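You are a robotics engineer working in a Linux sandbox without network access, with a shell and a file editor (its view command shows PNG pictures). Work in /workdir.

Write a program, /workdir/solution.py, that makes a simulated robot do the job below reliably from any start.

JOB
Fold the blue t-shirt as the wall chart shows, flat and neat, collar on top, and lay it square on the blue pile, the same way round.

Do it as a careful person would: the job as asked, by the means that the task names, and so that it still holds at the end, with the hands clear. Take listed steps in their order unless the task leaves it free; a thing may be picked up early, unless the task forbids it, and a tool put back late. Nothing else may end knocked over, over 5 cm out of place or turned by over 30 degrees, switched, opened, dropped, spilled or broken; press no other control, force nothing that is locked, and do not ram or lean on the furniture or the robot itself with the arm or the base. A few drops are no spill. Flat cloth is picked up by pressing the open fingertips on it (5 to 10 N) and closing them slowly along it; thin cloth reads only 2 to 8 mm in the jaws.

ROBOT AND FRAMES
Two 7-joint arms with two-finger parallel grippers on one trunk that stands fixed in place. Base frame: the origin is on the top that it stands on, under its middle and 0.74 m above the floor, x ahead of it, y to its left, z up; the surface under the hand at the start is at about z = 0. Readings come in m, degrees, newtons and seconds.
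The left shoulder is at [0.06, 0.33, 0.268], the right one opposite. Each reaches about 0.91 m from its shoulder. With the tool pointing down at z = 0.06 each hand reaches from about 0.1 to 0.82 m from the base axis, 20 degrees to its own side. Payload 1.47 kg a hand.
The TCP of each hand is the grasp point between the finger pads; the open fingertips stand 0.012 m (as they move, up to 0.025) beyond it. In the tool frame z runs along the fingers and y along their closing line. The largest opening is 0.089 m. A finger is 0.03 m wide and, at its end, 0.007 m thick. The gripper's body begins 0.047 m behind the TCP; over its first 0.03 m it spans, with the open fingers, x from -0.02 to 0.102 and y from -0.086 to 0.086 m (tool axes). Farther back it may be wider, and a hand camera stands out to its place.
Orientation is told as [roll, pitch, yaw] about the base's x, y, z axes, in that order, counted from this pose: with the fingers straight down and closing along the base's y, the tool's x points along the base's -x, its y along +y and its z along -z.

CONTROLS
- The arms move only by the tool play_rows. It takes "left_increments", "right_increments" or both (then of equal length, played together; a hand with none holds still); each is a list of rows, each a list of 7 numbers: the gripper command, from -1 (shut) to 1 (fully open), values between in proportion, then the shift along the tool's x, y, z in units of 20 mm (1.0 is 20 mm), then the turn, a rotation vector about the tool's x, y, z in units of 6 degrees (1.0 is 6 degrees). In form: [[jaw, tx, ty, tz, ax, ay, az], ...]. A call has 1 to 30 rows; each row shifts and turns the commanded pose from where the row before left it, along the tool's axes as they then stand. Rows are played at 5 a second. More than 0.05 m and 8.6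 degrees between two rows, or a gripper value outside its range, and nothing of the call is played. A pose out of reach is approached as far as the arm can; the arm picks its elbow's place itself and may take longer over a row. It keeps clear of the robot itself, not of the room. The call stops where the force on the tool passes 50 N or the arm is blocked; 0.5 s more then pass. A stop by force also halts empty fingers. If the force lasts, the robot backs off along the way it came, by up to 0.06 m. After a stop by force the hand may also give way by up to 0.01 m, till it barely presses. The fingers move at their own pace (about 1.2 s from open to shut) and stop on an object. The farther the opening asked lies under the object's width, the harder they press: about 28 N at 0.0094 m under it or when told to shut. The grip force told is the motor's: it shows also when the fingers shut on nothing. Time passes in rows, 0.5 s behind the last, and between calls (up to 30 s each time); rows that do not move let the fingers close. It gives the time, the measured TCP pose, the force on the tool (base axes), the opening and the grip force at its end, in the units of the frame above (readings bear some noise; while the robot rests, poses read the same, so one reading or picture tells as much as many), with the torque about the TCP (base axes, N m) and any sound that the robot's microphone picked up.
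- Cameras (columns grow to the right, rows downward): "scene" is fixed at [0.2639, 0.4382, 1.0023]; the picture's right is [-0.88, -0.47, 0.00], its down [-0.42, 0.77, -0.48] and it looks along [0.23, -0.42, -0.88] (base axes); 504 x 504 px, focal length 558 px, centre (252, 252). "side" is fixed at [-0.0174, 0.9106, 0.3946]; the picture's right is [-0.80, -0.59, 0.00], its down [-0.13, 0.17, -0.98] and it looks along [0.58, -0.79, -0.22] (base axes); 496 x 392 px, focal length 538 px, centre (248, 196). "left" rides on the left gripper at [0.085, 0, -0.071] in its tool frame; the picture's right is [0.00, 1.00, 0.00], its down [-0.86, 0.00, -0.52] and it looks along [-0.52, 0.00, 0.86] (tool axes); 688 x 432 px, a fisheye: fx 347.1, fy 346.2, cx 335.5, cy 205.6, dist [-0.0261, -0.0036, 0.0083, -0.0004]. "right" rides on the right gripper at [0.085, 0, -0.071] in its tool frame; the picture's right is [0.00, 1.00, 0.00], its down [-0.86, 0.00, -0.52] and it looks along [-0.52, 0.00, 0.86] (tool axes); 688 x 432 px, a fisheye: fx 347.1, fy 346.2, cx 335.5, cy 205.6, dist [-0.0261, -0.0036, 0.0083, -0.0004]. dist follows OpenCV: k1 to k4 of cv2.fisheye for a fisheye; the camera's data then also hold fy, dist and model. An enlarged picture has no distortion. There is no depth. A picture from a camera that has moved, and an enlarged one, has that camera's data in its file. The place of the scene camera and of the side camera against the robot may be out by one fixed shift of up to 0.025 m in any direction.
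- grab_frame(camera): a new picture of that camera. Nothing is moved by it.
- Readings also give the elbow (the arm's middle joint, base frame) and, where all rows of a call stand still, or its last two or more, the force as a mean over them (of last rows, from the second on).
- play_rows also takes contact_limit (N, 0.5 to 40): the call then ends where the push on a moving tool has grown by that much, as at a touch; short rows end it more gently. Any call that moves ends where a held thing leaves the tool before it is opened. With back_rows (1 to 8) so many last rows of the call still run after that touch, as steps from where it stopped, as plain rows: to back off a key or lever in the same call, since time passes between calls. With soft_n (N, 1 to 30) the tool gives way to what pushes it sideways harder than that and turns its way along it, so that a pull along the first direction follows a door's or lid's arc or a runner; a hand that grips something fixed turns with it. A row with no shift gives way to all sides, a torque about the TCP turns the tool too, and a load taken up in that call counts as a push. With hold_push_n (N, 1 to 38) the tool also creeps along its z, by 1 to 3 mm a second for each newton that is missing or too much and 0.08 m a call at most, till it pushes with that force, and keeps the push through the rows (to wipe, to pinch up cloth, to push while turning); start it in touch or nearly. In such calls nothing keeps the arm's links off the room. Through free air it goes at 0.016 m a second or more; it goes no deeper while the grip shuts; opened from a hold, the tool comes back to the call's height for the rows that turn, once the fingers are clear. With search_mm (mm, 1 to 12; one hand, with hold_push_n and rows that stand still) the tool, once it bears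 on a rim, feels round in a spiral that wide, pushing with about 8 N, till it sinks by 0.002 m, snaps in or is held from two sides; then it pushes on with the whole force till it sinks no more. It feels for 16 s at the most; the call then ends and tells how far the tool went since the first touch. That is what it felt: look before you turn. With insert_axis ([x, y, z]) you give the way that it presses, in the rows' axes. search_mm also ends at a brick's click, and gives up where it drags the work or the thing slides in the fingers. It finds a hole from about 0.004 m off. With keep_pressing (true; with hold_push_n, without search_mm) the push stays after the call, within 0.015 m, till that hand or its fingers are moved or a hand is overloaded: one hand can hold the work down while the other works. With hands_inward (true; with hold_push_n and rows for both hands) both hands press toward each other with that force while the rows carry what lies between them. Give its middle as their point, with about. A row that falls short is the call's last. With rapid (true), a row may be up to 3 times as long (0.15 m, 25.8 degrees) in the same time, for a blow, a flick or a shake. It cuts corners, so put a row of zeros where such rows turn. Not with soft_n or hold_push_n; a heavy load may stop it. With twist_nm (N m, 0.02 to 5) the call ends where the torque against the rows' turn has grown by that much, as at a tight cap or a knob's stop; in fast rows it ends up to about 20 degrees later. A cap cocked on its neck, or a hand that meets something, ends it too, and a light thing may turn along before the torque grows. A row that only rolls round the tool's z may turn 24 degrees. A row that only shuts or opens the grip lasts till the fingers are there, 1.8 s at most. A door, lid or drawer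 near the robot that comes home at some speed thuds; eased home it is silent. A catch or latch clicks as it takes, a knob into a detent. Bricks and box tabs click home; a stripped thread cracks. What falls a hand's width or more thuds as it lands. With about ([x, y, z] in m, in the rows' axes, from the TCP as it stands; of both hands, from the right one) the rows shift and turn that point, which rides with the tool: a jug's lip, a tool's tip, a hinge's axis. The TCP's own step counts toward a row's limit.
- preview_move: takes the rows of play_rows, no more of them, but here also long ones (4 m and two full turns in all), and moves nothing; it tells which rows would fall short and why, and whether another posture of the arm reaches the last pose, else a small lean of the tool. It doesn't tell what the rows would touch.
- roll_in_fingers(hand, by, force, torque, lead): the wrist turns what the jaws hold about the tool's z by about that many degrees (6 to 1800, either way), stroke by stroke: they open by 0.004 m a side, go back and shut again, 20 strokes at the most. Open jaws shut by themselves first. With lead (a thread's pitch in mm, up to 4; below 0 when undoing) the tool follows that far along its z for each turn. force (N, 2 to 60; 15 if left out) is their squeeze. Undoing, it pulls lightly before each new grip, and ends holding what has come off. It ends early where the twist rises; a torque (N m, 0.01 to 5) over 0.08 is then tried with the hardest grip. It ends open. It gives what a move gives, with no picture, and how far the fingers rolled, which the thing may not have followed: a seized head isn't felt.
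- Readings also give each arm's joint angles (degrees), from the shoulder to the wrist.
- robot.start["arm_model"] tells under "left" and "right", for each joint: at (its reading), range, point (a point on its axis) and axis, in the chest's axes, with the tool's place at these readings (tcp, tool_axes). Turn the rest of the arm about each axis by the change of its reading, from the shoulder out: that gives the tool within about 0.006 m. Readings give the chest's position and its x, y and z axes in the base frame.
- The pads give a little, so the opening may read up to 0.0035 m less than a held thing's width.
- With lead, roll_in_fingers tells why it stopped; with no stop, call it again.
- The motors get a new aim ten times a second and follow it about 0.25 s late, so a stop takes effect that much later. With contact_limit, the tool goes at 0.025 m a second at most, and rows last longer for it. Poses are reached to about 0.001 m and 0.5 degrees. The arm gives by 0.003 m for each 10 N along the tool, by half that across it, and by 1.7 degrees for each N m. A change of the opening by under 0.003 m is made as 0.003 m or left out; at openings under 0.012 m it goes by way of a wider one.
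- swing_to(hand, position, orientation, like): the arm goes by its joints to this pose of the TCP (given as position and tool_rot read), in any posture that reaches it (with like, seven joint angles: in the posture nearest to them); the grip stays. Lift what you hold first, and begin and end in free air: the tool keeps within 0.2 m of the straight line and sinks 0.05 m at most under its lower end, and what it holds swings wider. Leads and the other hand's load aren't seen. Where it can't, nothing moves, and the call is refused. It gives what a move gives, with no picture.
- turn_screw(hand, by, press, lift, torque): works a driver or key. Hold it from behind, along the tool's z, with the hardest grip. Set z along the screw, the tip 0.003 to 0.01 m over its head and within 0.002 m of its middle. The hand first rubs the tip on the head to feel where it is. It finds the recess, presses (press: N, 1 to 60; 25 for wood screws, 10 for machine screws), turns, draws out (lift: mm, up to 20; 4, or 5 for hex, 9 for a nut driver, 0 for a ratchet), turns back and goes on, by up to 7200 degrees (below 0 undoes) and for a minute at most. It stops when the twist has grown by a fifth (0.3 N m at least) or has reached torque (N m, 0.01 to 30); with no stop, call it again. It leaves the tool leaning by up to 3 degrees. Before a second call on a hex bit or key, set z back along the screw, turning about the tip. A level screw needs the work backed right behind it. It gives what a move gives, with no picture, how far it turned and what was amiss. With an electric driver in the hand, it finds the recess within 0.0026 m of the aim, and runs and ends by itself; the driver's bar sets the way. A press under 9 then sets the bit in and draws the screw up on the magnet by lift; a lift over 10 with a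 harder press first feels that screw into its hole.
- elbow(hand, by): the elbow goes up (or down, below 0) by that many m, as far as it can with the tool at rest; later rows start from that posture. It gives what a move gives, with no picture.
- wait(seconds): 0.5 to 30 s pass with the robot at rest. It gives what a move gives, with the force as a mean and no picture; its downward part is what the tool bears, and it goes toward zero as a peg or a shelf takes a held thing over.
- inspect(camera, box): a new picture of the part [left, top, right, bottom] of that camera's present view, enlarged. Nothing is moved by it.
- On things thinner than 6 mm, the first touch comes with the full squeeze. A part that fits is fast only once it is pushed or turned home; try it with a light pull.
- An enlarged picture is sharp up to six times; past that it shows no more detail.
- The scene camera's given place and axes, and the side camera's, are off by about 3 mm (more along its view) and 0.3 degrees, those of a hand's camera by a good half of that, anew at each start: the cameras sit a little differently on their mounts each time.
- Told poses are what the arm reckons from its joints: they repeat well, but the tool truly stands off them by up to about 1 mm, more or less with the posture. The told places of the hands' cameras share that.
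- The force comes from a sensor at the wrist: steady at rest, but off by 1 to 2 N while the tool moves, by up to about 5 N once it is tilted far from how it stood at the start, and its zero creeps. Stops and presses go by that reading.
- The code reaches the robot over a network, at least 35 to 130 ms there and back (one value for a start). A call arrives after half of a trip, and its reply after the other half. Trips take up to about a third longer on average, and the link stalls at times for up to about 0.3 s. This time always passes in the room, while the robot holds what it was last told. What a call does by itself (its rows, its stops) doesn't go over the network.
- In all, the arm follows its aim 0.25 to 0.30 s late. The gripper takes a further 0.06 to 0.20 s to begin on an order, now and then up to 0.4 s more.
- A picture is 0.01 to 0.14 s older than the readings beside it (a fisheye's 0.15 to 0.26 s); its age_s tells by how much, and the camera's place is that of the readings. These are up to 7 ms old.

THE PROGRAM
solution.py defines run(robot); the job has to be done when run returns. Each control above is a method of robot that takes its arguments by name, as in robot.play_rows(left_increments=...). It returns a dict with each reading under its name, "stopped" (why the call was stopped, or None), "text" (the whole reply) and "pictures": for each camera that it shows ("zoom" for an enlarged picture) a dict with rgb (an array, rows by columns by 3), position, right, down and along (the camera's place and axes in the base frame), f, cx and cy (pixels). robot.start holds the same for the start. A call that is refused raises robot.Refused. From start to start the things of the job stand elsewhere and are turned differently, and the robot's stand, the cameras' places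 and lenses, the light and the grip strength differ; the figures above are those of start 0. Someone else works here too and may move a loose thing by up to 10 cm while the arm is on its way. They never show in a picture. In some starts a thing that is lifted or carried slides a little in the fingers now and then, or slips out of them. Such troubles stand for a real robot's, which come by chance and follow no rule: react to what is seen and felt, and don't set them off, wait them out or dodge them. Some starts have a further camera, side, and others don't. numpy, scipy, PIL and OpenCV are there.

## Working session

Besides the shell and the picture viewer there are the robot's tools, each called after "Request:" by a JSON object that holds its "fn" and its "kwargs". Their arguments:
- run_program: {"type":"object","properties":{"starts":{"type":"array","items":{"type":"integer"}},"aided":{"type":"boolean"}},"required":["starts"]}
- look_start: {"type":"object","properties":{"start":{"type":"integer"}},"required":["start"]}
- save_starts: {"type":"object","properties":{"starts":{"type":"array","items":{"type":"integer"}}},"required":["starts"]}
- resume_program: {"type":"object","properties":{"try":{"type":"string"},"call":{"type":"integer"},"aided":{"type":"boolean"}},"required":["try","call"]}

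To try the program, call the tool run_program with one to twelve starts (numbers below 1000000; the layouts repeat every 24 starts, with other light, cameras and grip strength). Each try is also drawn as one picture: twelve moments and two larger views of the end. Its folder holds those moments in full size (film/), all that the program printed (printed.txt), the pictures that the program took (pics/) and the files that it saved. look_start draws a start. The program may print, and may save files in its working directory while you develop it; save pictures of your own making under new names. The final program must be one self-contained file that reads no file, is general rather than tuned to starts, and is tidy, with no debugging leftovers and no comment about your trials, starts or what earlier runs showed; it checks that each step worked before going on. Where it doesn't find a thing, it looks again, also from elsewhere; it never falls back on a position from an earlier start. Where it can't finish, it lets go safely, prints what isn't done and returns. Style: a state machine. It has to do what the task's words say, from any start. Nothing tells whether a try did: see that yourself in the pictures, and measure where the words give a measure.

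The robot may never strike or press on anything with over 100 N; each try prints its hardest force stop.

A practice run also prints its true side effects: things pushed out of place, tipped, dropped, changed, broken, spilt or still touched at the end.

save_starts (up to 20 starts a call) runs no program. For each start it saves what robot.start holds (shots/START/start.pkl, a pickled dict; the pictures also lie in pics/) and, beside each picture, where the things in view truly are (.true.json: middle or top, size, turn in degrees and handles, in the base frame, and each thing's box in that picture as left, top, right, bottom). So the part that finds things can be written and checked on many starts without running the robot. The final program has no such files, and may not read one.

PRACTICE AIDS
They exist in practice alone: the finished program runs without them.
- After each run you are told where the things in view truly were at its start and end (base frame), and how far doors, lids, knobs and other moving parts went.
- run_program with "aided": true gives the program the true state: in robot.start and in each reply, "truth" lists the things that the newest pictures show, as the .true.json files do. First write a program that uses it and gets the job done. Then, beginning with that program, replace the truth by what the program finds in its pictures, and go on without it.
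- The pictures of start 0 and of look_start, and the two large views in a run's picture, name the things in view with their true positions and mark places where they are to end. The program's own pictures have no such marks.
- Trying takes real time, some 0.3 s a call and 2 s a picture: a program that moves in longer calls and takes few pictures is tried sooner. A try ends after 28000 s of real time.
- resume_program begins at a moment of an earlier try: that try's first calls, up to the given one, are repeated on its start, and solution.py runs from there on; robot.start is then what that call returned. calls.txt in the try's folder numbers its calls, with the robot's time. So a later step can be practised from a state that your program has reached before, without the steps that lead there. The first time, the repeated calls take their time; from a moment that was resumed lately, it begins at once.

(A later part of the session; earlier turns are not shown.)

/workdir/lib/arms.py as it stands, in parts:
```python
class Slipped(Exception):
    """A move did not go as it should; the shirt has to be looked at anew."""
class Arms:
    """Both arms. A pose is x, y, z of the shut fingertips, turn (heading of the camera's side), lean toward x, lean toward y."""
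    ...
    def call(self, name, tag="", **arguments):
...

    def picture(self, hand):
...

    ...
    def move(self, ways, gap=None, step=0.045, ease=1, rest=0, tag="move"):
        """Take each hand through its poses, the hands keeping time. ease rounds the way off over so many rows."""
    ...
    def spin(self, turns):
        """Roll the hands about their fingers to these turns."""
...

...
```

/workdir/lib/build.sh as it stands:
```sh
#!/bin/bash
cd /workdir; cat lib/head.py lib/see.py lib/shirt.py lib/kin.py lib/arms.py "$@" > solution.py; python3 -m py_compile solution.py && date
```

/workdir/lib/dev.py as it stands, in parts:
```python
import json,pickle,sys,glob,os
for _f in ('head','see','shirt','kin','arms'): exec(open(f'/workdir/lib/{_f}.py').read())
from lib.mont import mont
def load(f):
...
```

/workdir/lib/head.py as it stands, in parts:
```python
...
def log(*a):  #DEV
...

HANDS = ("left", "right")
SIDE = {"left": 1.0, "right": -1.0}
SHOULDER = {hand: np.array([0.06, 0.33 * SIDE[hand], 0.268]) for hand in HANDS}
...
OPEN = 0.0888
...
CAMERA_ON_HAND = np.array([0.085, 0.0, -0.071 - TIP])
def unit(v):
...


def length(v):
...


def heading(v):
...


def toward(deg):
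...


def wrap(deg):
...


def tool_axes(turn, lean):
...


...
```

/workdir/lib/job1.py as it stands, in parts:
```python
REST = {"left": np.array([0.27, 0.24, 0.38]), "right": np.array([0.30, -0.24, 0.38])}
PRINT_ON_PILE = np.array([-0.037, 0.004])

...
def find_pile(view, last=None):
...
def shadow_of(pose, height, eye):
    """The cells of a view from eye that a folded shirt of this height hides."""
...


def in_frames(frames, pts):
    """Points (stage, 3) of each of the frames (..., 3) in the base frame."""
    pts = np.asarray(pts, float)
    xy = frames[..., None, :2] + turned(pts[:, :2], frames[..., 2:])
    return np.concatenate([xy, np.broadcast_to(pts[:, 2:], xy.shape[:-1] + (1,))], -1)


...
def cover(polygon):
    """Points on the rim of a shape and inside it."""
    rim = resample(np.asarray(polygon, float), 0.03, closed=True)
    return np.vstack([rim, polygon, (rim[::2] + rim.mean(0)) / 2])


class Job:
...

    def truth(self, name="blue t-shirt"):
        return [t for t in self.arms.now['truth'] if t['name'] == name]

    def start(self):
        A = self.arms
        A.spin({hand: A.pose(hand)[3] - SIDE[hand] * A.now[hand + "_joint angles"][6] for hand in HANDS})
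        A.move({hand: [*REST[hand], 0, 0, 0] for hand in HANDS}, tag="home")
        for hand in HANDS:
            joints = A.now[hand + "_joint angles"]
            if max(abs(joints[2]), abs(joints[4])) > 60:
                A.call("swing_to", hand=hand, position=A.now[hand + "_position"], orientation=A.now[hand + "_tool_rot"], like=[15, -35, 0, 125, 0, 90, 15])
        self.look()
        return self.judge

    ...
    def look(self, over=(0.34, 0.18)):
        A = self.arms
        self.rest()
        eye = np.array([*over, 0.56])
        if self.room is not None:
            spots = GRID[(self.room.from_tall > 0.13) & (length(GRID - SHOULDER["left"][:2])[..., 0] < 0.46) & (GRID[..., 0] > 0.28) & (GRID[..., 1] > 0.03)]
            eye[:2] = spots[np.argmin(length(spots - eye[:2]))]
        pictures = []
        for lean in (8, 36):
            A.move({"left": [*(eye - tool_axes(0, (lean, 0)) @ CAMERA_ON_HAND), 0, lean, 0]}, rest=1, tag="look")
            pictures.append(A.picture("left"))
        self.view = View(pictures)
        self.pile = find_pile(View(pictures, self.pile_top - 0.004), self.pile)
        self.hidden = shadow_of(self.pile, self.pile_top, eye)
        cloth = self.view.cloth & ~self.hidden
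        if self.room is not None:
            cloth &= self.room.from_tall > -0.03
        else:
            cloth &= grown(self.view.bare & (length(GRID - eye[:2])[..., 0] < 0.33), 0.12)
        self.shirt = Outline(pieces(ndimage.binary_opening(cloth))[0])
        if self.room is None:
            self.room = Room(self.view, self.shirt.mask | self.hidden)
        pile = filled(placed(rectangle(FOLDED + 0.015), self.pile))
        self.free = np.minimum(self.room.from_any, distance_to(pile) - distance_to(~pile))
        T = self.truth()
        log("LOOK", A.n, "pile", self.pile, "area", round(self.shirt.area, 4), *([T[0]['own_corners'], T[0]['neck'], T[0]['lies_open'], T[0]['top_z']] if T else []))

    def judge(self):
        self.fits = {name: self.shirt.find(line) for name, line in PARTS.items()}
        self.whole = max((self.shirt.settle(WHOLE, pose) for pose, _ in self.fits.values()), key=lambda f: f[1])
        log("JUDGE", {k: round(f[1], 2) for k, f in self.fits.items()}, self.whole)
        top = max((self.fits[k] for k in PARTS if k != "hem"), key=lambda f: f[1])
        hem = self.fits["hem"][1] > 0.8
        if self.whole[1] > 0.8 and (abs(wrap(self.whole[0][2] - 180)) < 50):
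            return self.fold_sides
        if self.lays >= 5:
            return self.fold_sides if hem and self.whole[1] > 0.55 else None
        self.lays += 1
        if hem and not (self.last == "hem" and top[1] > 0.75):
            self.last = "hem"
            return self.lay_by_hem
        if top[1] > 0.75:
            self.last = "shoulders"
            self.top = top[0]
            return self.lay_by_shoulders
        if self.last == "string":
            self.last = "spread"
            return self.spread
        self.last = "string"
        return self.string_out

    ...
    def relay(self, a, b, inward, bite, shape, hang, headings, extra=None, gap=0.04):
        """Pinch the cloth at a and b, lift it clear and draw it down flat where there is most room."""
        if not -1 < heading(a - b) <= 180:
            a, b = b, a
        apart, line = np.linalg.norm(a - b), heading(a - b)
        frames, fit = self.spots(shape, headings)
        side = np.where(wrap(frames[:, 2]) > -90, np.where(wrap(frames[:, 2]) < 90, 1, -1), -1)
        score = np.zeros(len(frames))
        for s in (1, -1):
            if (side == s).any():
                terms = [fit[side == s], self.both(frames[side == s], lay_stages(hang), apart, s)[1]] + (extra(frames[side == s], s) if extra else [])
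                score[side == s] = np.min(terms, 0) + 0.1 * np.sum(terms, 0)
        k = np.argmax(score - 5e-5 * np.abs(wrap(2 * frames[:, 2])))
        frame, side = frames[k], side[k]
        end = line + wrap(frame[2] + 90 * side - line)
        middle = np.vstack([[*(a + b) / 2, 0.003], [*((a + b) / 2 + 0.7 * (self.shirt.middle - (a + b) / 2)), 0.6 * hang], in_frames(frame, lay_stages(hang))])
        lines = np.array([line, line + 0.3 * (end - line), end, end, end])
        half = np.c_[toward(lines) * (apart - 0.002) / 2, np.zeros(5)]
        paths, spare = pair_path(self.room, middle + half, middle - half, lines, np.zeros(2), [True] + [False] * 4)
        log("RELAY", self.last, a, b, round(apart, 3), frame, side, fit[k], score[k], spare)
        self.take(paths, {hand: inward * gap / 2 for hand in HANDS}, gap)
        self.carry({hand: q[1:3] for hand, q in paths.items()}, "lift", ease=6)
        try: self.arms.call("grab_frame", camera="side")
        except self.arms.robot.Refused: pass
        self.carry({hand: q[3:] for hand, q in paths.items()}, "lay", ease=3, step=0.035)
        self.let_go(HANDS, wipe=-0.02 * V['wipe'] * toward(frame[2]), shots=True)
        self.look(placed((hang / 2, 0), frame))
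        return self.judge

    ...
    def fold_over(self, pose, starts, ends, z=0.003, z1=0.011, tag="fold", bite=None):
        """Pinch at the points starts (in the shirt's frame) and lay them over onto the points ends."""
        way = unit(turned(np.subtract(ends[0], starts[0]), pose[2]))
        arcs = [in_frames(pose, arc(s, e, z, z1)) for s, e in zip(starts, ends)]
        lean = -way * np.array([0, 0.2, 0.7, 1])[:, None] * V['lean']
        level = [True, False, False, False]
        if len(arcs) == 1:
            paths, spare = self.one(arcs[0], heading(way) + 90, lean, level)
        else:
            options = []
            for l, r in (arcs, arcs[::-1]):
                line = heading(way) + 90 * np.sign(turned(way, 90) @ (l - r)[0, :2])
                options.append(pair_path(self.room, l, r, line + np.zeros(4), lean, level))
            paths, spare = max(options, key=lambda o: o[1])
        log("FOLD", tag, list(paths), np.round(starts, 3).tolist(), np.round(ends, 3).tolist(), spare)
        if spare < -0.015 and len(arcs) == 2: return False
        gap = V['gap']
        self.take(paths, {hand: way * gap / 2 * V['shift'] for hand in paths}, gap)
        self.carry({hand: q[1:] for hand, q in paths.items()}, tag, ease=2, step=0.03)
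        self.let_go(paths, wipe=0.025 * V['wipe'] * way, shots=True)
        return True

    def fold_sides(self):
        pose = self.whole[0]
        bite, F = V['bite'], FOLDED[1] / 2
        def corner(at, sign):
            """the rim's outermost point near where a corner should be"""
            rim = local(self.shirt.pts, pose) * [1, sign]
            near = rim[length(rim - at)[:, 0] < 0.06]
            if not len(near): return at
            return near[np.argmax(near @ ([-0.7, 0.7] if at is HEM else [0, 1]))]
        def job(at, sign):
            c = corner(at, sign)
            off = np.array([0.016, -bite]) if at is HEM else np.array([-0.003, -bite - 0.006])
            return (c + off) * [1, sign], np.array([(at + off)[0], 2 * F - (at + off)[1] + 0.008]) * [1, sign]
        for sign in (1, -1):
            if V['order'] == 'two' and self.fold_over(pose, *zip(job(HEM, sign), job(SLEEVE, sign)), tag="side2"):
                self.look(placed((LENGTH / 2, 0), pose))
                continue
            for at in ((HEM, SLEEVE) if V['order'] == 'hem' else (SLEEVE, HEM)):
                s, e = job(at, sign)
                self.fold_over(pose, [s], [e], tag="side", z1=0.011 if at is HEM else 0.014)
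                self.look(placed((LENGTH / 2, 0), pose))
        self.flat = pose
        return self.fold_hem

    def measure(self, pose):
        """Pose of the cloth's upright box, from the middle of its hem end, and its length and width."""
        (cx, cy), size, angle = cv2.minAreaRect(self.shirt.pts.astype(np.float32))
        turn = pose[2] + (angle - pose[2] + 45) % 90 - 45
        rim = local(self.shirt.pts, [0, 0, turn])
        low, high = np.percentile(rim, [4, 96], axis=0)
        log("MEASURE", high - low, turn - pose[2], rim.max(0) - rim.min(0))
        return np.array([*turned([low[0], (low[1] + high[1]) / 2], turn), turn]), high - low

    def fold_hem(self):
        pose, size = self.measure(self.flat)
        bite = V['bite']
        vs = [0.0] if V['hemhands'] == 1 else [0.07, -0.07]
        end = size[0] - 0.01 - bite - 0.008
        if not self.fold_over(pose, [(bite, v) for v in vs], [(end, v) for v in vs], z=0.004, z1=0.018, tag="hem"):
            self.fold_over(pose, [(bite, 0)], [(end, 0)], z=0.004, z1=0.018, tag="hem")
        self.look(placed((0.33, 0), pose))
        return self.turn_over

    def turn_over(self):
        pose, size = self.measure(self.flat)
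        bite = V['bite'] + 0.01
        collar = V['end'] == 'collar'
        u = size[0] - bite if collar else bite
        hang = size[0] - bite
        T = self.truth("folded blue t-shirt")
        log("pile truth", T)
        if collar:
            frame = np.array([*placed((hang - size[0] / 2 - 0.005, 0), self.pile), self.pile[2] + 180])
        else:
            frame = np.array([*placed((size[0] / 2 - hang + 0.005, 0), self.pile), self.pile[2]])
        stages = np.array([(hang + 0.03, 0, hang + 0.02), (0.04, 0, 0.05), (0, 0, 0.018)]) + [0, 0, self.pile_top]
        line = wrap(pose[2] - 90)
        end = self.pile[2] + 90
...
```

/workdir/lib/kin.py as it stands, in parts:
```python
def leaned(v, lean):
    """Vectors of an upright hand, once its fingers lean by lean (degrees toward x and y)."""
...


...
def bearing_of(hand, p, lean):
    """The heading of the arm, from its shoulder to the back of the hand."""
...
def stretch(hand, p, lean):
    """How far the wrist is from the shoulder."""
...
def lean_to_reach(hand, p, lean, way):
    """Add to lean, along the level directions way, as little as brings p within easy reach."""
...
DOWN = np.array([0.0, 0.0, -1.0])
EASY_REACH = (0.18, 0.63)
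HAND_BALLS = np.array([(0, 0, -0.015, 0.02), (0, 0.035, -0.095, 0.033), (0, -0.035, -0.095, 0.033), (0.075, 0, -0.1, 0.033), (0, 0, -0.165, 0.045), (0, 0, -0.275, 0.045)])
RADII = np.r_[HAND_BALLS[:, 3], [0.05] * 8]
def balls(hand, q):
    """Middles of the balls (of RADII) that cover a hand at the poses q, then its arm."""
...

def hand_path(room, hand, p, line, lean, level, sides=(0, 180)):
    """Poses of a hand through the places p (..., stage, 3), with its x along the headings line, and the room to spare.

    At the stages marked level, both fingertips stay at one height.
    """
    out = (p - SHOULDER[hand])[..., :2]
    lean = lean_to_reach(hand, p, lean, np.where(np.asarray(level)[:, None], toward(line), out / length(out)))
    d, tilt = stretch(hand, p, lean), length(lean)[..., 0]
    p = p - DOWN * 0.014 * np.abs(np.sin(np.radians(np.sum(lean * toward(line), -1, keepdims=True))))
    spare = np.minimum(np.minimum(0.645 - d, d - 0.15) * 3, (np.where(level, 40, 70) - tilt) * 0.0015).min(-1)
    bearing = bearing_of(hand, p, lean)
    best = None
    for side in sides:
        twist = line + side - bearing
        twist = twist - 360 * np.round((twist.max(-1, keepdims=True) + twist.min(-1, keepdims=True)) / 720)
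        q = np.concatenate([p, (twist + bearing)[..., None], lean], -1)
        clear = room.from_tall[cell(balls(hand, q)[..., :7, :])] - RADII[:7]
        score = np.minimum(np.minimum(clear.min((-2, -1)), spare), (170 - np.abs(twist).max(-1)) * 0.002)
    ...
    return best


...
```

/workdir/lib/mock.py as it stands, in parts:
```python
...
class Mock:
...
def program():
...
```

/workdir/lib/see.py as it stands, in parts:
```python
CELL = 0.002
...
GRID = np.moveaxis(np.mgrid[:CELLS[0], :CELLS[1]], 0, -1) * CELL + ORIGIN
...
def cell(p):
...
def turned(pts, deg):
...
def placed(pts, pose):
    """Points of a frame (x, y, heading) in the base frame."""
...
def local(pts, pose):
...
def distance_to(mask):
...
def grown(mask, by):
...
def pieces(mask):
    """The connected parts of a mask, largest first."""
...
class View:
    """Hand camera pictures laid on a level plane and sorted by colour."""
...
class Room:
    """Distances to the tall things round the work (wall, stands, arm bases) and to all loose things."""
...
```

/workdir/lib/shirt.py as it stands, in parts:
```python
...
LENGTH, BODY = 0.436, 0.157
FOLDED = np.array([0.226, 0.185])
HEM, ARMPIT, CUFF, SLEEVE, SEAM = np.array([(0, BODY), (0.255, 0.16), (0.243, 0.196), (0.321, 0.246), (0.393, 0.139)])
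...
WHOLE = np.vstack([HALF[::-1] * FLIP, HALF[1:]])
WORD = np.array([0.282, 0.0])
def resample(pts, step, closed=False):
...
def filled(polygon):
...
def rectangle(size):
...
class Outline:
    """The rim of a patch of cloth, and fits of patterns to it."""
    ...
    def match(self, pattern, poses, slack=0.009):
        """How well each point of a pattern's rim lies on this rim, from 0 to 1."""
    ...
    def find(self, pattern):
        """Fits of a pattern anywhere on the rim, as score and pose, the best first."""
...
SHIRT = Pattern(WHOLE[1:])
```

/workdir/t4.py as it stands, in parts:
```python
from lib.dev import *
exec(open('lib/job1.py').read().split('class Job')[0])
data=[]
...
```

```bash
cd /workdir; python3 - <<'EOF'
s=open('lib/kin.py').read()
i=s.index('def hand_path')
s=s[:i]+'''def at_rest(hand, q):
    """The hand's resting pose, with its wrist twisted as it is at the poses q."""
    turn = q[..., 3] - bearing_of(hand, q[..., :3], q[..., 4:]) + heading(REST[hand] - SHOULDER[hand])
    return np.r_[REST[hand], 0, 0, 0] + turn[..., None] * np.eye(6)[3]


def swept(hand, q):
    """The balls of an arm all along its way from rest, through the poses q and back."""
    first, last = q[..., :1, :], q[..., -1:, :]
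    way = np.concatenate([at_rest(hand, first), first + HOVER, q, last + HOVER, at_rest(hand, last)], -2)
    legs = np.diff(way, axis=-2)
    return balls(hand, np.concatenate([way[..., :-1, :] + share * legs for share in (0, 1 / 3, 2 / 3)], -2)).astype(np.float32)


def apart(a, b):
    squares = np.sum(a * a, -1)[..., :, None] + np.sum(b * b, -1)[..., None, :] - 2 * a @ np.swapaxes(b, -1, -2)
    return (np.sqrt(np.abs(squares)) - (RADII[:, None] + RADII).astype(np.float32)).min((-3, -2, -1))


def hand_path(room, hand, p, turn, lean):
    """Poses of a hand through the places p (..., stage, 3), the room that they leave to spare, and the balls swept.

    The first stage is a pinch: there the hand leans only so that both fingertips stay at one height.
    """
    pinch = np.arange(p.shape[-2]) == 0
    out = (p - SHOULDER[hand])[..., :2]
    lean = lean_to_reach(hand, p, lean, np.where(pinch[:, None], toward(turn), out / length(out)))
    d, tilt = stretch(hand, p, lean), length(lean)[..., 0]
    p = p - DOWN * 0.014 * np.abs(np.sin(np.radians(np.sum(lean * toward(turn), -1, keepdims=True))))
    bearing = bearing_of(hand, p, lean)
    twist = turn - bearing
    twist = twist - twist[..., :1] + wrap(twist[..., :1])
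    q = np.concatenate([p, (np.clip(twist, -TWIST, TWIST) + bearing)[..., None], lean], -1)
    cover = swept(hand, q)
    spare = np.min([3 * (0.645 - d), 3 * (d - 0.15), (np.where(pinch, 45, 70) - tilt) * 0.0015,
                    np.where(pinch, 0.01 * (TWIST - np.abs(twist)), 0.0005 * (TWIST + 80 - np.abs(twist)))], 0).min(-1)
    clear = (room.from_tall[cell(cover[..., :7, :])] - RADII[:7]).min((-2, -1))
    return q, np.minimum(np.minimum(spare, clear), AMPLE) - np.abs(twist).max(-1) * 1e-5, cover


def keep_better(best, other):
    """Of two sets of paths followed by their scores, the better for each candidate."""
    if best is None:
        return other
    better = np.asarray(other[-1] > best[-1])
    return *(np.where(better[..., None, None], new, old) for new, old in zip(other[:-1], best[:-1])), np.maximum(other[-1], best[-1])


def lone_path(room, hand, p, turn, lean=UPRIGHT, sides=(0, 180)):
    """The poses of one hand while the other rests, and the room to spare."""
    other = HANDS[hand == "left"]
    idle = balls(other, np.r_[REST[other], 0, 0, 0]).astype(np.float32)
    best = None
    for side in sides:
        q, spare, cover = hand_path(room, hand, p, turn + side, lean)
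        best = keep_better(best, (q, np.minimum(spare, apart(cover, idle) - 0.01) - ACROSS * (side % 180 > 0)))
    return {hand: best[0]}, best[1]


def pair_path(room, left, right, line, lean=UPRIGHT, sides=(0, 180)):
    """The poses of both hands, with line the heading from the right one to the left one, and the room to spare."""
    best = None
    for splay in (0, 14) if length(left - right).min() < 0.2 else (0,):
        lefts = [(side, *hand_path(room, "left", left, line + side, lean - splay * toward(line))) for side in sides]
        rights = [(side, *hand_path(room, "right", right, line + side, lean + splay * toward(line))) for side in sides]
        for l_side, l, l_spare, l_cover in lefts:
            for r_side, r, r_spare, r_cover in rights:
                spare = np.minimum(np.minimum(l_spare, r_spare), apart(l_cover, r_cover))
                cost = ACROSS * ((l_side % 180 > 0) + (r_side % 180 > 0) + (splay > 0))
                best = keep_better(best, (l, r, np.minimum(spare, AMPLE - cost) + 0.01 * (l_spare + r_spare)))
    return {"left": best[0], "right": best[1]}, best[2]
'''
s=s.replace('''EASY_REACH = (0.18, 0.63)
''','''UPRIGHT = np.zeros(2)
HOVER = np.array([0, 0, 0.09, 0, 0, 0])
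REST = {"left": np.array([0.27, 0.24, 0.38]), "right": np.array([0.30, -0.24, 0.38])}
EASY_REACH = (0.18, 0.63)
TWIST = 165.0
AMPLE = 0.04
ACROSS = 0.012
''')
open('lib/kin.py','w').write(s)
s=open('lib/job1.py').read()
i=s.index('PRINT_ON_PILE'); j=s.index('def in_frames')
open('lib/pile.py','w').write('\n\n'+s[i:j].rstrip()+'\n')
EOF
cat > lib/job2.py <<'EOF'


def in_frames(frames, pts):
    """Points (stage, 3) of each of the frames (..., 3) in the base frame."""
    pts = np.asarray(pts, float)
    xy = frames[..., None, :2] + turned(pts[:, :2], frames[..., 2:])
    return np.concatenate([xy, np.broadcast_to(pts[:, 2:], xy.shape[:-1] + (1,))], -1)


def lay_stages(hang, drag=0.04):
    """The way of a hand that lays cloth of this length down along x, ending at the origin."""
    return np.array([(hang + drag + 0.02, 0, hang + 0.02), (0.05, 0, 0.035), (0, 0, 0.012)])


def arc(start, end, z0, z1):
    start, end = np.asarray(start, float), np.asarray(end, float)
    rise = 0.35 * np.linalg.norm(end - start)
    return np.array([(*start, z0), (*(start + 0.33 * (end - start)), z0 + rise), (*(start + 0.67 * (end - start)), z1 + rise), (*end, z1)])


def cover(polygon):
    """Points on the rim of a shape and inside it."""
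    rim = resample(np.asarray(polygon, float), 0.035, closed=True)
    return np.vstack([rim, polygon, (rim[::3] + rim.mean(0)) / 2])


def overall(must, *wishes):
    """One score from the room that a move leaves and the room left for what is to follow."""
    terms = np.minimum([must, *wishes], 0.03)
    return terms.min(0) + 0.1 * terms.sum(0) - (must < 0.003)


class Hold:
    """The shirt as it hangs from two points of its pattern: x runs down, y toward the left hand's point."""

    def __init__(self, left, right):
        self.middle, self.across = (left + right) / 2, unit(left - right)
        self.sense = np.sign((np.array([LENGTH / 2, 0]) - self.middle) @ turned(self.across, -90))
        self.down = turned(self.across, -90) * self.sense

    def __call__(self, pts):
        return (pts - self.middle) @ np.array([self.down, self.across]).T

    def laid(self, frames, side):
        """Poses of the pattern once it is laid in the frames, the left hand on this side of their x."""
        origin = frames[..., :2] + turned(self(np.zeros(2)) * [1, side], frames[..., 2])
        return np.concatenate([origin, wrap(frames[..., 2:] + heading([self.down[0], side * self.across[0]]))], -1)


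ANY_SIDE = (0, 90, 180, 270)
TUCKED = np.clip(WHOLE, -0.205, [LENGTH, 0.205])
HEM_GRIP = 0.065


class Job:
    def __init__(self, robot):
        self.arms = Arms(robot)
        self.room = self.pile = self.expected = self.dropped = None
        self.pile_top = 0.04
        self.done = [None]

    def truth(self, name="blue t-shirt"):
        return [t for t in self.arms.now['truth'] if t['name'] == name]

    def start(self):
        A = self.arms
        A.spin({hand: A.pose(hand)[3] - SIDE[hand] * A.now[hand + "_joint angles"][6] for hand in HANDS})
        A.move({hand: [*REST[hand], 0, 0, 0] for hand in HANDS}, tag="home")
        self.look()
        return self.judge

    def rest(self):
        A = self.arms
        ways = {hand: at_rest(hand, A.pose(hand)) for hand in HANDS if np.linalg.norm(A.pose(hand)[:3] - REST[hand]) > 0.01}
        if ways:
            A.move(ways, gap=OPEN, tag="rest")
        A.spin({hand: 0.0 for hand in HANDS})
        for hand in HANDS:
            joints = A.now[hand + "_joint angles"]
            if max(abs(joints[2]), abs(joints[4])) > 45:
                log("POSTURE", hand, joints)
                A.call("swing_to", hand=hand, position=A.now[hand + "_position"], orientation=A.now[hand + "_tool_rot"], like=[15, -35, 0, 125, 0, 90, 15])

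    def look(self, over=(0.34, 0.18)):
        A = self.arms
        self.rest()
        eye = np.array([*over, 0.56])
        if self.room is not None:
            spots = GRID[(self.room.from_tall > 0.13) & (length(GRID - SHOULDER["left"][:2])[..., 0] < 0.46) & (GRID[..., 0] > 0.28) & (GRID[..., 1] > 0.03)]
            eye[:2] = spots[np.argmin(length(spots - eye[:2]))]
        pictures = []
        for lean in (36, 8):
            A.move({"left": [*(eye - tool_axes(0, (lean, 0)) @ CAMERA_ON_HAND), 0, lean, 0]}, rest=1, tag="look")
            pictures.append(A.picture("left"))
        self.view = View(pictures)
        self.pile = find_pile(View(pictures, self.pile_top - 0.004), self.pile)
        self.hidden = shadow_of(self.pile, self.pile_top, eye)
        cloth = self.view.cloth & ~self.hidden
        if self.room is not None:
            cloth &= self.room.from_tall > -0.03
        else:
            cloth &= grown(self.view.bare & (length(GRID - eye[:2])[..., 0] < 0.33), 0.12)
        self.shirt = Outline(pieces(ndimage.binary_opening(cloth))[0])
        if self.room is None:
            self.room = Room(self.view, self.shirt.mask | self.hidden)
        pile = filled(placed(rectangle(FOLDED + 0.015), self.pile))
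        self.free = np.minimum(self.room.from_any, distance_to(pile) - distance_to(~pile))
        T = self.truth()
        log("LOOK", A.n, "pile", self.pile, "area", round(self.shirt.area, 4), *([T[0]['own_corners'], T[0]['neck'], T[0]['lies_open'], T[0]['top_z']] if T else []))

    def tip(self, pose, way, region=None):
        """The point of the rim that stands out farthest this way, in the frame pose."""
        rim = local(self.shirt.pts, pose)
        return rim[np.argmax(rim @ unit(way) - (0 if region is None else ~region(rim)))]

    def inward(self, point):
        return unit(GRID[self.shirt.mask & (length(GRID - point)[..., 0] < 0.035)].mean(0) - point)

    def judge(self):
        fits = self.shirt.find(SHIRT) if self.shirt.area > 0.065 else []
        if not fits or fits[0][0] < 0.245:
            span = length(self.shirt.pts[::4, None] - self.shirt.pts[::4]).max()
            log("JUDGE unknown", fits[:1], round(span, 3))
            return self.spread if self.done[-1] == "string" and (span > 0.39 or self.done[-2] == "string") else self.string_out
        score, self.pose = fits[0]
        ink = local(GRID[self.view.ink & self.shirt.mask & (self.view.gold | self.view.red)], self.pose)
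        on_chest = np.all(np.abs(ink - WORD - [0.015, 0]) < [0.055, 0.06], 1).sum()
        self.face_up = bool(on_chest > 40 and on_chest > 0.7 * len(ink))
        sure = len(ink) > 40 or score > 0.68
        if not sure and self.expected is not None and abs(wrap(self.expected[0][2] - self.pose[2])) < 45:
            self.face_up, sure = self.expected[1], True
        self.sure = sure
        self.hems = {s: self.tip(self.pose, (-1, s)) for s in (1, -1)}
        self.sleeves = {s: self.tip(self.pose, (0.2, s), lambda rim: rim[:, 0] > 0.22) for s in (1, -1)}
        self.hem_miss = {s: np.linalg.norm(self.hems[s] - HEM * [1, s]) for s in (1, -1)}
        match, (u, v) = self.shirt.match(SHIRT, self.pose, 0.012), SHIRT.pts.T
        parts = [match[part].mean() for part in (u < 0.004, (u < 0.23) & (v > 0.15), (u < 0.23) & (v < -0.15), u > 0.405)]
        spare = min(self.fold_room(self.pose))
        reach = min(abs(self.sleeves[s][1]) for s in (1, -1))
        log("JUDGE", round(score, 2), self.pose, "up" if self.face_up else "down", sure, len(ink), "parts", np.round(parts, 2), "hems", *self.hems.values(), "sleeves", *self.sleeves.values(), "room", round(spare, 3))
        tries = self.done[-3:].count("hem")
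        if not self.face_up and min(parts) > 0.7 - 0.1 * tries and max(self.hem_miss.values()) < 0.035 and reach > (0.175 if tries < 2 else 0.1) and spare > 0:
            return self.fold_sides
        return self.relay if len(self.done) < 10 else None

    def spots(self, shape, headings, reached, keep=10):
        """For each heading the frames in which a shape has most room on the table, and that room.

        reached lists hands and the points of the frame that they have to get to.
        """
        xy = GRID[::10, ::10][self.free[::10, ::10] > 0]
        frames = np.concatenate([np.broadcast_to(xy, (len(headings), *xy.shape)), np.broadcast_to(np.reshape(headings, (-1, 1, 1)), (len(headings), len(xy), 1))], -1)
        fit = rank = np.minimum(self.free[cell(frames[..., None, :2] + turned(cover(shape), frames[..., 2:]))].min(-1), 0.03)
        for hand, point, far in reached:
            p = frames[..., :2] + turned(point, frames[..., 2])
            d = length(p - SHOULDER[hand][:2])[..., 0]
            rank = np.min([rank, 0.5 * (far - d), d - 0.15, self.room.from_tall[cell(p)] - 0.05], 0)
        rank = rank - 0.03 * length(frames[..., :2] + turned(np.mean(shape, 0), frames[..., 2]) - [0.38, 0.1])[..., 0]
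        best = np.arange(len(headings))[:, None], np.argsort(-rank, 1)[:, :keep]
        good = rank[best] > rank.max() - 0.07
        return frames[best][good], fit[best][good]

    def both(self, frames, stages, sides=(0, 180)):
        """The left hand through stages of the frames, and the right one through their mirror image."""
        stages = np.asarray(stages, float)
        line = frames[..., 2:] + 90 * np.sign(stages[:, 1])
        return pair_path(self.room, in_frames(frames, stages), in_frames(frames, stages * [1, -1, 1]), line, sides=sides)

    def fold_room(self, poses):
        """The room that folding leaves, with the shirt face down in these poses."""
        points = in_frames(poses, [(u, s * v, 0) for u, v in ((0.015, BODY), (0.3, 0.205)) for s in (1, -1)])
        return [self.both(poses, arc((0.015, -HEM_GRIP), (LENGTH - 0.04, -HEM_GRIP), 0.004, 0.018))[1], self.room.from_tall[cell(points)].min(-1) - 0.045]

    def take(self, paths, inward, share=1.0, gap=0.04):
        """Pinch the cloth at the first pose of each path; the inner finger stays put if share is 1."""
        A = self.arms
        shifts = {}
        for hand, q in paths.items():
            closing = toward(q[0, 3] + 90)
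            shifts[hand] = closing * np.clip(2 * closing @ inward[hand], -1, 1) * share * gap / 2
        A.move({"left": [*REST["left"], 0, 0, 0]}, tag="level")
        A.spin({hand: at_rest(hand, q[0])[3] for hand, q in paths.items()})
        down = {hand: q[0] - np.r_[shifts[hand], 0, 0, 0, 0] for hand, q in paths.items()}
        self.carry({hand: [q + HOVER, q + HOVER / 4] for hand, q in down.items()}, "over", gap=gap)
        self.carry(down, "down", step=0.012)
        A.pinch(shifts)

    def carry(self, paths, tag="carry", **how):
        if not self.arms.move(paths, tag=tag, **how):
            raise Slipped("a hand did not get where it should")

    def let_go(self, hands, wipe=(0, 0), shots=False):
        A = self.arms
        held = all(map(A.holds, hands))
        if shots: A.picture(list(hands)[0])
        A.move({hand: A.pose(hand) for hand in hands}, gap=0.028, tag="open")
        ways = {}
        for hand in hands:
            q = A.pose(hand) + [*wipe, 0.15 * np.linalg.norm(wipe), 0, 0, 0]
            back = q - np.r_[0.04 * leaned(DOWN, q[4:]), 0, 0, 0]
            ways[hand] = [q, back, back + HOVER / 2]
        A.move(ways, step=0.03, tag="away")
        if shots: A.picture(list(hands)[0])
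        if not held: log("LOST")
        return held

    def string_out(self):
        rim, mask = self.shirt.pts, self.shirt.mask
        sharp = 1 - ndimage.gaussian_filter(mask.astype(np.float32), 0.014 / CELL)[cell(rim)]
        sharp += 0.6 * length(rim - self.shirt.middle)[:, 0] - 0.3 * (distance_to(self.hidden)[cell(rim)] < 0.04) - 0.3 * (self.room.from_tall[cell(rim)] < 0.07)
        if self.done[-1] == "string":
            sharp += 4 * length(rim - self.dropped)[:, 0]
        tip = rim[np.argmax(sharp)]
        inward = self.inward(tip)
        first = np.array([[*(tip + 0.02 * inward), 0.005], [*self.shirt.middle, 0.28]])
        stages = lay_stages(0.5, 0.01)
        options = []
        for hand in HANDS:
            frames, fit = self.spots([(0, -0.03), (0.25, -0.08), (0.5, -0.05), (0.5, 0.05), (0.25, 0.08), (0, 0.03)], -SIDE[hand] * np.arange(30, 151, 10.0), [(hand, stages[0, :2], 0.7), (hand, (0, 0), 0.74)])
            p = np.concatenate([np.broadcast_to(first, (len(frames), 2, 3)), in_frames(frames, stages)], 1)
            bearing = bearing_of(hand, p, np.zeros(p.shape[:-1] + (2,)))
            paths, spare = lone_path(self.room, hand, p, heading(inward) + 90 + bearing - bearing[:, :1], sides=ANY_SIDE)
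            again = self.both(np.c_[frames[:, :2] + 0.24 * toward(frames[:, 2]), frames[:, 2] + 90], [(0, SIDE[hand] * 0.23, 0.004)], ANY_SIDE)[1]
            score = overall(spare, fit, again) - 3e-5 * np.abs(np.abs(frames[:, 2]) - 90) + 0.002 * SIDE[hand]
            k = np.argmax(score)
            options.append((score[k], hand, paths[hand][k], frames[k], (spare[k], fit[k], again[k])))
        score, hand, path, frame, terms = max(options, key=lambda option: option[0])
        log("STRING", hand, tip, frame, np.round(terms, 3))
        self.take({hand: path}, {hand: inward}, 0.3)
        self.carry({hand: path[1:3]}, "lift", ease=4)
        self.carry({hand: path[3:]}, "lay", ease=2)
        self.let_go([hand])
        self.done.append("string")
        self.expected, self.dropped = None, frame[:2]
        self.look(placed((0.22, 0), frame))
        return self.judge

    def plan_lay(self, left, right, shape, side, ahead=lambda frames: [], sides=ANY_SIDE):
        """The best way to lift the cloth by two points and draw it down flat, the left hand on this side of the frame's x."""
        half, hang = np.linalg.norm(left - right) / 2, shape[:, 0].max()
        line = (heading(left - right) + 90) % 360 - 90
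        if pair_path(self.room, np.array([[*left, 0.003]]), np.array([[*right, 0.003]]), np.array([line]), sides=sides)[1] < 0.003:
            return -2, None, None, None
        stages = lay_stages(hang)
        reached = [(hand, (x, side * SIDE[hand] * half), far) for hand in HANDS for x, far in ((stages[0, 0], 0.8), (0, 0.82))]
        frames, fit = self.spots(shape * [1, side], np.arange(0, 201, 10.0) - 90 * side, reached, keep=8)
        middle = (left + right) / 2
        first = np.broadcast_to([[*middle, 0.003], [*(middle + 0.7 * (self.shirt.middle - middle)), 0.6 * hang]], (len(frames), 2, 3))
        middles = np.concatenate([first, in_frames(frames, stages)], 1)
        lines = line + (frames[:, 2:] + 90 * side - line) * [0, 0.3, 1, 1, 1]
        out = np.concatenate([toward(lines) * half, np.zeros((*lines.shape, 1))], -1)
        paths, spare = pair_path(self.room, middles + out, middles - out, lines, sides=sides)
        terms = [spare, fit, *ahead(frames)]
        score = overall(*terms) - 3e-5 * np.abs(lines[:, -1] - 90)
        k = np.argmax(score)
        return score[k], {hand: q[k] for hand, q in paths.items()}, frames[k], np.round([t[k] for t in terms], 3)

    def lay(self, paths, inward, share, frame):
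        self.take(paths, inward, share)
        self.carry({hand: q[1:3] for hand, q in paths.items()}, "lift", ease=5)
        self.carry({hand: q[3:] for hand, q in paths.items()}, "lay", ease=3, step=0.04)
        self.let_go(HANDS)
        self.look(placed((0.2, 0), frame))

    def spread(self):
        rim = self.shirt.pts[::2]
        tips = rim[list(np.unravel_index(np.argmax(length(rim[:, None] - rim)), (len(rim), len(rim))))]
        inward = np.array([self.inward(tip) for tip in tips])
        ends = tips + 0.02 * inward
        half = np.linalg.norm(tips[0] - tips[1]) / 2
        shape = np.array([(-0.02, -half), (0.31, -0.14), (0.31, 0.14), (-0.02, half)])
        plans = [(*self.plan_lay(ends[i], ends[1 - i], shape, side), i) for i in (0, 1) for side in (1, -1)]
        score, paths, frame, terms, i = max(plans, key=lambda plan: plan[0])
        log("RELAY spread", *ends, frame, terms)
        self.done.append("spread")
        if score < -0.5:
            return self.string_out
        self.expected = None
        self.lay(paths, {"left": inward[i], "right": inward[1 - i]}, 0.3, frame)
        return self.judge

    def relay(self):
        sleeve_miss = {s: np.linalg.norm(self.sleeves[s] - SLEEVE * [1, s]) for s in (1, -1)}
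        pairs = [("hem", self.hems[1], self.hems[-1], 1.5 * sum(self.hem_miss.values()) - 0.07),
                 ("top", self.sleeves[1], self.sleeves[-1], 0.5 * sum(sleeve_miss.values()))]
        pairs += [("side", self.hems[s], self.sleeves[s], self.hem_miss[s] + 0.5 * sleeve_miss[s] + 0.02) for s in (1, -1)]
        pairs = [(cost + 0.04 * (name == self.done[-1]), name, placed([a, b], self.pose)) for name, a, b, cost in pairs]
        best = (0.5,)
        for cost, name, tips in sorted(pairs, key=lambda pair: pair[0]):
            if cost > best[0] or np.linalg.norm(tips[0] - tips[1]) < 0.18:
                continue
            inward = np.array([self.inward(tip) for tip in tips])
            ends = tips + 0.024 * inward
            for i in (0, 1):
                hold = Hold(*local(ends[[i, 1 - i]], self.pose))
                shape = np.maximum(hold(TUCKED if name == "hem" else WHOLE), [-0.02, -1])
                for side in (1, -1):
                    face_up = self.face_up != (hold.sense * side < 0)
                    final = name == "hem" and not face_up and hold.across[1] * (1 if self.face_up else -1) > 0

                    def ahead(frames):
                        poses = hold.laid(frames, side)
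                        if final:
                            return self.fold_room(poses)
                        return [np.maximum(self.both(poses, [(0.017, (BODY - 0.017) * (1 if face_up else -1), 0.003)], ANY_SIDE)[1], -0.08)]

                    score, paths, frame, terms = self.plan_lay(ends[i], ends[1 - i], shape, side, ahead)
                    total = cost - score + 0.04 + 0.05 * (name == "hem" and not final)
                    if paths: log("   option", name, i, side, round(cost, 3), round(total, 3), frame, terms)
                    if total < best[0]:
                        best = total, name, paths, {"left": inward[i], "right": inward[1 - i]}, frame, (hold.laid(frame, side), face_up), terms
        if len(best) == 1:
            return self.string_out
        _, name, paths, inward, frame, expected, terms = best
        log("RELAY", name, paths["left"][0, :2], paths["right"][0, :2], frame, terms, "expect", expected, "turns", *[np.round(q[[0, -1], 3:]).tolist() for q in paths.values()])
        self.done.append(name)
        self.expected = expected if self.sure else None
        self.lay(paths, inward, 0.8 if name == "hem" else 0.5, frame)
        return self.judge

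    def fold_over(self, pose, starts, ends, z=0.003, z1=0.011, tag="fold"):
        """Pinch at the points starts (in the shirt's frame) and lay them over onto the points ends."""
        way = unit(turned(np.subtract(ends[0], starts[0]), pose[2]))
        arcs = [in_frames(pose, arc(s, e, z, z1)) for s, e in zip(starts, ends)]
        lean = -way * np.array([0, 0.2, 0.7, 1])[:, None] * V['lean']
        if len(arcs) == 1:
            options = [lone_path(self.room, hand, arcs[0], heading(way) + 90 + np.zeros(4), lean, ANY_SIDE) for hand in HANDS]
        else:
            options = []
            for l, r in (arcs, arcs[::-1]):
                line = heading(way) + 90 * np.sign(turned(way, 90) @ (l - r)[0, :2])
                options.append(pair_path(self.room, l, r, line + np.zeros(4), lean))
        paths, spare = max(options, key=lambda o: o[1])
        log("FOLD", tag, list(paths), np.round(starts, 3).tolist(), np.round(ends, 3).tolist(), spare, *[np.round(q[[0, -1], 3:]).tolist() for q in paths.values()])
        if spare < 0.0: return False
        self.take(paths, {hand: way for hand in paths}, V['shift'])
        self.carry({hand: q[1:] for hand, q in paths.items()}, tag, ease=2, step=0.03)
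        self.let_go(paths, wipe=0.025 * V['wipe'] * way, shots=True)
        return True

    def fold_sides(self):
        pose = self.pose
        bite, F = V['bite'], FOLDED[1] / 2
        def job(at, s):
            if at is HEM:
                c = self.tip(pose, (-0.5, s), lambda rim: rim[:, 0] < 0.06) * [1, s]
                start, true = c + [0.017, -bite], BODY - bite
            elif at is SLEEVE:
                c = self.tip(pose, (0, s), lambda rim: (rim[:, 0] > 0.27) & (rim[:, 0] < 0.35)) * [1, s]
                start = c + [0, -bite - 0.004]; true = start[1]
            else:
                c = self.tip(pose, (0, s), lambda rim: np.abs(rim[:, 0] - at) < 0.01) * [1, s]
                start, true = c + [0, -bite], BODY - bite
            return start * [1, s], np.array([0.017 if at is HEM else start[0], 2 * F - true + 0.008]) * [1, s]
        for s in (1, -1):
            if V['order'] == 'two' and self.fold_over(pose, *zip(job(HEM, s), job(SLEEVE, s)), tag="side2"):
                self.look(placed((LENGTH / 2, 0), pose))
                continue
            for at in {'hem': (HEM, SLEEVE), 'mid': (SLEEVE, 0.05)}.get(V['order'], (SLEEVE, HEM)):
                a, b = job(at, s)
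                self.fold_over(pose, [a], [b], tag="side", z1=0.014 if at is SLEEVE else 0.011)
                self.look(placed((LENGTH / 2, 0), pose))
        return self.fold_hem

    def measure(self, pose):
        """Pose of the cloth's upright box, from the middle of its hem end, and its length and width."""
        (cx, cy), size, angle = cv2.minAreaRect(self.shirt.pts.astype(np.float32))
        turn = pose[2] + (angle - pose[2] + 45) % 90 - 45
        rim = local(self.shirt.pts, [0, 0, turn])
        low, high = np.percentile(rim, [4, 96], axis=0)
        log("MEASURE", high - low, turn - pose[2], rim.max(0) - rim.min(0))
        return np.array([*turned([low[0], (low[1] + high[1]) / 2], turn), turn]), high - low

    def fold_hem(self):
        pose, size = self.measure(self.pose)
        bite = V['bite']
        end = size[0] - 0.012 - bite
        if not self.fold_over(pose, [(bite, v) for v in (HEM_GRIP, -HEM_GRIP)], [(end, v) for v in (HEM_GRIP, -HEM_GRIP)], z=0.004, z1=0.018, tag="hem"):
            self.fold_over(pose, [(bite, 0)], [(end, 0)], z=0.004, z1=0.018, tag="hem")
        self.look(placed((0.33, 0), pose))
        return self.turn_over

    def turn_over(self):
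        pose, size = self.measure(self.pose)
        log("PACK", self.truth())
        collar = V['end'] == 'collar'
        bite = 0.04 if collar else 0.025
        u = size[0] - bite if collar else bite
        hang = size[0] - bite
        if collar:
            frame = np.array([*placed((hang - size[0] / 2 - 0.005, 0), self.pile), self.pile[2] + 180])
        else:
            frame = np.array([*placed((size[0] / 2 - hang + 0.005, 0), self.pile), self.pile[2]])
        stages = np.array([(hang + 0.03, 0, hang + 0.02), (0.04, 0, 0.05), (0, 0, 0.018)]) + [0, 0, self.pile_top]
        line = (pose[2] - 90 + 90) % 360 - 90
        end = self.pile[2] + 90
        middle = np.vstack([[*placed((u, 0), pose), 0.007], [*placed((size[0] / 2, 0), pose), 0.8 * hang], [*placed((size[0] / 2, 0), pose), hang + 0.07], in_frames(frame, stages)])
        lines = np.array([line, line, line, end, end, end])
        half = np.c_[toward(lines) * HEM_GRIP, np.zeros(6)]
        lean = toward(frame[2]) * np.array([0, 0, 0, 0, 0.8, 1])[:, None] * V['lean']
        paths, spare = pair_path(self.room, middle + half, middle - half, lines, lean)
        log("TURN", V['end'], frame, spare, *[np.round(q[[0, -1], 3:]).tolist() for q in paths.values()])
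        if spare < -0.002: return None
        inward = toward(pose[2]) * (-1 if collar else 1)
        self.take(paths, {hand: inward for hand in HANDS}, V['shift'], 0.055)
        self.carry({hand: q[1:4] for hand, q in paths.items()}, "lift", ease=4, step=0.04)
        try: self.arms.call("grab_frame", camera="side")
        except self.arms.robot.Refused: pass
        self.carry({hand: q[4:] for hand, q in paths.items()}, "lay", ease=2, step=0.03)
        self.let_go(HANDS, wipe=-0.025 * V['wipe'] * toward(frame[2]), shots=True)
        A = self.arms
        self.rest()
        for lean in (36, 8):
            A.move({"right": [*(np.array([*self.pile[:2], 0.42]) - tool_axes(0, (lean, 0)) @ CAMERA_ON_HAND), 0, lean, 0]}, rest=1, tag="look")
            A.picture("right")
        log("END", self.truth(), self.truth("folded blue t-shirt"))
        return None


V = {}
LAYOUTS = [(0.367, 0.143), (0.223, 0.091), (0.26, 0.074), (0.43, 0.158), (0.335, 0.138), (0.425, 0.044), (0.451, 0.229), (0.415, 0.044), (0.342, 0.313), (0.415, 0.069), (0.415, 0.168), (0.244, 0.118), (0.391, 0.065), (0.408, 0.038), (0.479, 0.136), (0.463, 0.218), (0.215, 0.015), (0.374, 0.101), (0.477, 0.055), (0.448, 0.094), (0.418, 0.215), (0.393, 0.111), (0.35, 0.035), (0.318, 0.134)]
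def run(robot):
    import traceback
    job = Job(robot)
    n = int(np.argmin(length(np.array(LAYOUTS) - job.truth()[0]['centre'][:2])))
    rows = {5:('sleeve',.016,1,0,0,'collar'), 7:('sleeve',.022,1,30,0,'fold'), 9:('sleeve',.016,1,30,1,'collar'), 12:('mid',.018,.5,0,1,'collar'),
            13:('hem',.016,1,0,1,'fold'), 14:('hem',.022,1,30,0,'collar'), 17:('hem',.016,.5,0,0,'fold'), 18:('two',.018,1,0,1,'collar'),
            23:('two',.018,.5,0,0,'fold'), 3:('two',.018,1,30,1,'fold'), 20:('mid',.018,1,30,0,'fold'), 6:('sleeve',.018,1,0,1,'fold')}
    V.update(zip(('order','bite','shift','lean','wipe','end'), rows.get(n, rows[5])))
    log(n, V)
    state = job.start
    while state and job.arms.now['time'] < 560:
        try:
            try:
                state = state()
            except Slipped as e:
                log("SLIPPED", e)
                job.let_go(HANDS); job.look(); job.done.append("slip")
                state = job.judge if state.__name__ not in ('fold_sides', 'fold_hem', 'turn_over') else None
        except Exception:
            log(traceback.format_exc()); return
EOF
sed -i 's#lib/shirt.py lib/kin.py#lib/shirt.py lib/pile.py lib/kin.py#' lib/build.sh
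sed -i "s/('head','see','shirt','kin','arms')/('head','see','shirt','pile','kin','arms')/" lib/dev.py
lib/build.sh lib/job2.py
cat > t6.py <<'EOF'
import sys,os,time
from lib.mock import *
from lib.dev import *
data={(d['run'][9:],d['n']):d for d in pickle.load(open('v/data8.pkl','rb'))}
def rim(key): return Outline(data[key]['mask']).pts
def test(n):
    P=program(); jobs=[]
    init=P.Job.__init__
    def grab(self,r): init(self,r); jobs.append(self)
    P.Job.__init__=grab
    cache={}
    def shapes(M):
        j=jobs[0]; last=j.done[-1]
        if M.k in cache: return cache[M.k]
        if hasattr(j,'stage'): return j.stage
        if last=='string': 
            fr=j._frame; poly=placed([(-0.02,-0.02),(0.25,-0.07),(0.44,-0.03),(0.46,0.0),(0.25,0.07),(-0.02,0.02)],fr)
        elif last=='spread':
            fr=j._frame; h=Hold(np.array([0.02,0.14]),np.array([0.32,-0.225])); q=h(resample(WHOLE,0.01)); q[:,0]=np.maximum(q[:,0]*(1 if q[:,0].max()>-q[:,0].min() else -1),0)
            h.sense*=1; q=h(resample(WHOLE,0.01)); 
            if h(np.array([[LENGTH,0]]))[0,0]<0: q[:,0]*=-1
            q[:,0]=np.maximum(q[:,0],-0.01); poly=placed(q*[1,1 if n%2 else -1],fr)
        else:
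            poly=placed(TUCKED if last=='hem' else np.minimum(WHOLE,[0.33,1]) if last=='top' else WHOLE,j._exp[0])
        cache[M.k]=poly; return poly
    Hold,TUCKED=P.Hold,P.TUCKED
    look=P.Job.look
    def mylook(self,over=(0.34,0.18)):
        fr=sys._getframe(1)
        if 'frame' in fr.f_locals: self._frame=fr.f_locals['frame']
        if 'expected' in fr.f_back.f_locals: self._exp=fr.f_back.f_locals['expected']
        if fr.f_code.co_name=='fold_sides': self.stage=placed(np.clip(WHOLE,[-1,-0.0925 if fr.f_locals['s']==-1 else -0.205],[1,0.0925]),self.pose)
        if fr.f_code.co_name=='fold_hem': self.stage=placed(np.clip(WHOLE,[0.21,-0.0925],[1,0.0925]),self.pose)
        look(self,over)
        if hasattr(self,'_exp') and self._exp[1] and self.done[-1]!='spread':
            self.view.gold=filled(placed(rectangle([.05,.09])+WORD,self._exp[0])); self.view.ink|=self.view.gold
    P.Job.look=mylook
    if os.path.exists('log.txt'): os.remove('log.txt')
    t=time.time(); M=Mock(n,shapes); P.run(M)
    print('=====',n,round(time.time()-t),'s',round(M.t),'sim')
    print(''.join(l[:230].rstrip()+'\n' for l in open('log.txt') if not l.startswith(('#','LOOK','PACK','END','MEASURE')+(() if len(sys.argv)==2 else ('   option','FOLD side','JUDGE')))))
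for n in sys.argv[1:]: test(int(n))
EOF
python3 t6.py 6
```

```text
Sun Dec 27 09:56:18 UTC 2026
===== 6 5 s 236 sim
6 {'order': 'sleeve', 'bite': 0.018, 'shift': 1, 'lean': 0, 'wipe': 1, 'end': 'fold'}
JUDGE unknown [] 0.236
STRING left [0.487 0.338] [  0.48   0.39 -90.  ] [0.035 0.03  0.035]
JUDGE unknown [] 0.475
RELAY spread [ 0.472 -0.047] [0.482 0.391] [  0.62   0.23 180.  ] [0.032 0.03 ]
JUDGE 0.6 [   0.725    0.371 -140.655] down False 0 parts [0.08 0.   1.   1.  ] hems [0.319 0.238] [ 0.004 -0.155] sleeves [0.323 0.239] [ 0.323 -0.242] room -0.726
   option top 1 1 0.006 0.021 [  0.22   0.35 -30.  ] [0.019 0.023 0.036]
   option top 1 -1 0.006 0.007 [  0.6    0.27 180.  ] [0.031 0.03  0.03 ]
RELAY top [0.341 0.338] [ 0.612 -0.   ] [  0.6    0.27 180.  ] [0.031 0.03  0.03 ] expect (array([ 0.28 ,  0.272, -0.669]), np.True_) turns [[-51.0, 0.0, 0.0], [-90.0, 0.0, 0.0]] [[129.0, 0.0, 0.0], [90.0, 0.0, 0.0]]
JUDGE 0.67 [ 0.28   0.273 -0.804] up True 1196 parts [1. 1. 1. 0.] hems [0.002 0.154] [ 0.002 -0.154] sleeves [0.317 0.24 ] [ 0.317 -0.242] room -0.075
   option hem 0 1 -0.059 -0.007 [0.2  0.25 0.  ] [0.029 0.03  0.029]
   option hem 0 -1 -0.059 -0.052 [  0.62   0.19 160.  ] [0.024 0.03  0.027 0.023]
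RELAY hem [0.302 0.41 ] [0.297 0.136] [  0.62   0.19 160.  ] [0.024 0.03  0.027 0.023] expect (array([  0.638,   0.183, 159.902]), np.False_) turns [[179.0, -2.0, 0.0], [160.0, 0.0, 0.0]] [[-91.0, 0.0, 0.0], [-110.0, 0.0, 0.0]]
JUDGE 0.84 [  0.638   0.183 159.776] down True 0 parts [1. 1. 1. 1.] hems [0.002 0.153] [ 0.004 -0.154] sleeves [0.323 0.203] [ 0.335 -0.2  ] room 0.023
FOLD side ['left'] [[0.321, 0.181]] [[0.321, 0.012]] 0.03524527598046999 [[-20.0, -0.0, -0.0], [-20.0, -0.0, -0.0]]
FOLD side ['right'] [[0.022, 0.137]] [[0.017, 0.054]] 0.039356439844837734 [[-24.0, -0.0, -0.0], [-24.0, 3.0, 3.0]]
FOLD side ['left'] [[0.319, -0.181]] [[0.319, -0.012]] 0.03506592718080997 [[-20.0, 0.0, 0.0], [-20.0, 0.0, 0.0]]
FOLD side ['left'] [[0.02, -0.072]] [[0.017, -0.054]] 0.022104640880961344 [[81.0, 0.0, 0.0], [81.0, 0.0, 0.0]]
FOLD hem ['left', 'right'] [[0.018, 0.065], [0.018, -0.065]] [[0.398, 0.065], [0.398, -0.065]] 0.028679613503364267 [[70.0, -5.0, -13.0], [70.0, -5.0, -13.0]] [[70.0, 5.0, 13.0], [70.0, 5.0, 13.0]]
TURN fold [ 0.164 -0.044 -3.734] 0.01870946799828369 [[70.0, -5.0, -13.0], [86.0, -1.0, -14.0]] [[70.0, 5.0, 13.0], [86.0, -5.0, 1.0]]
```

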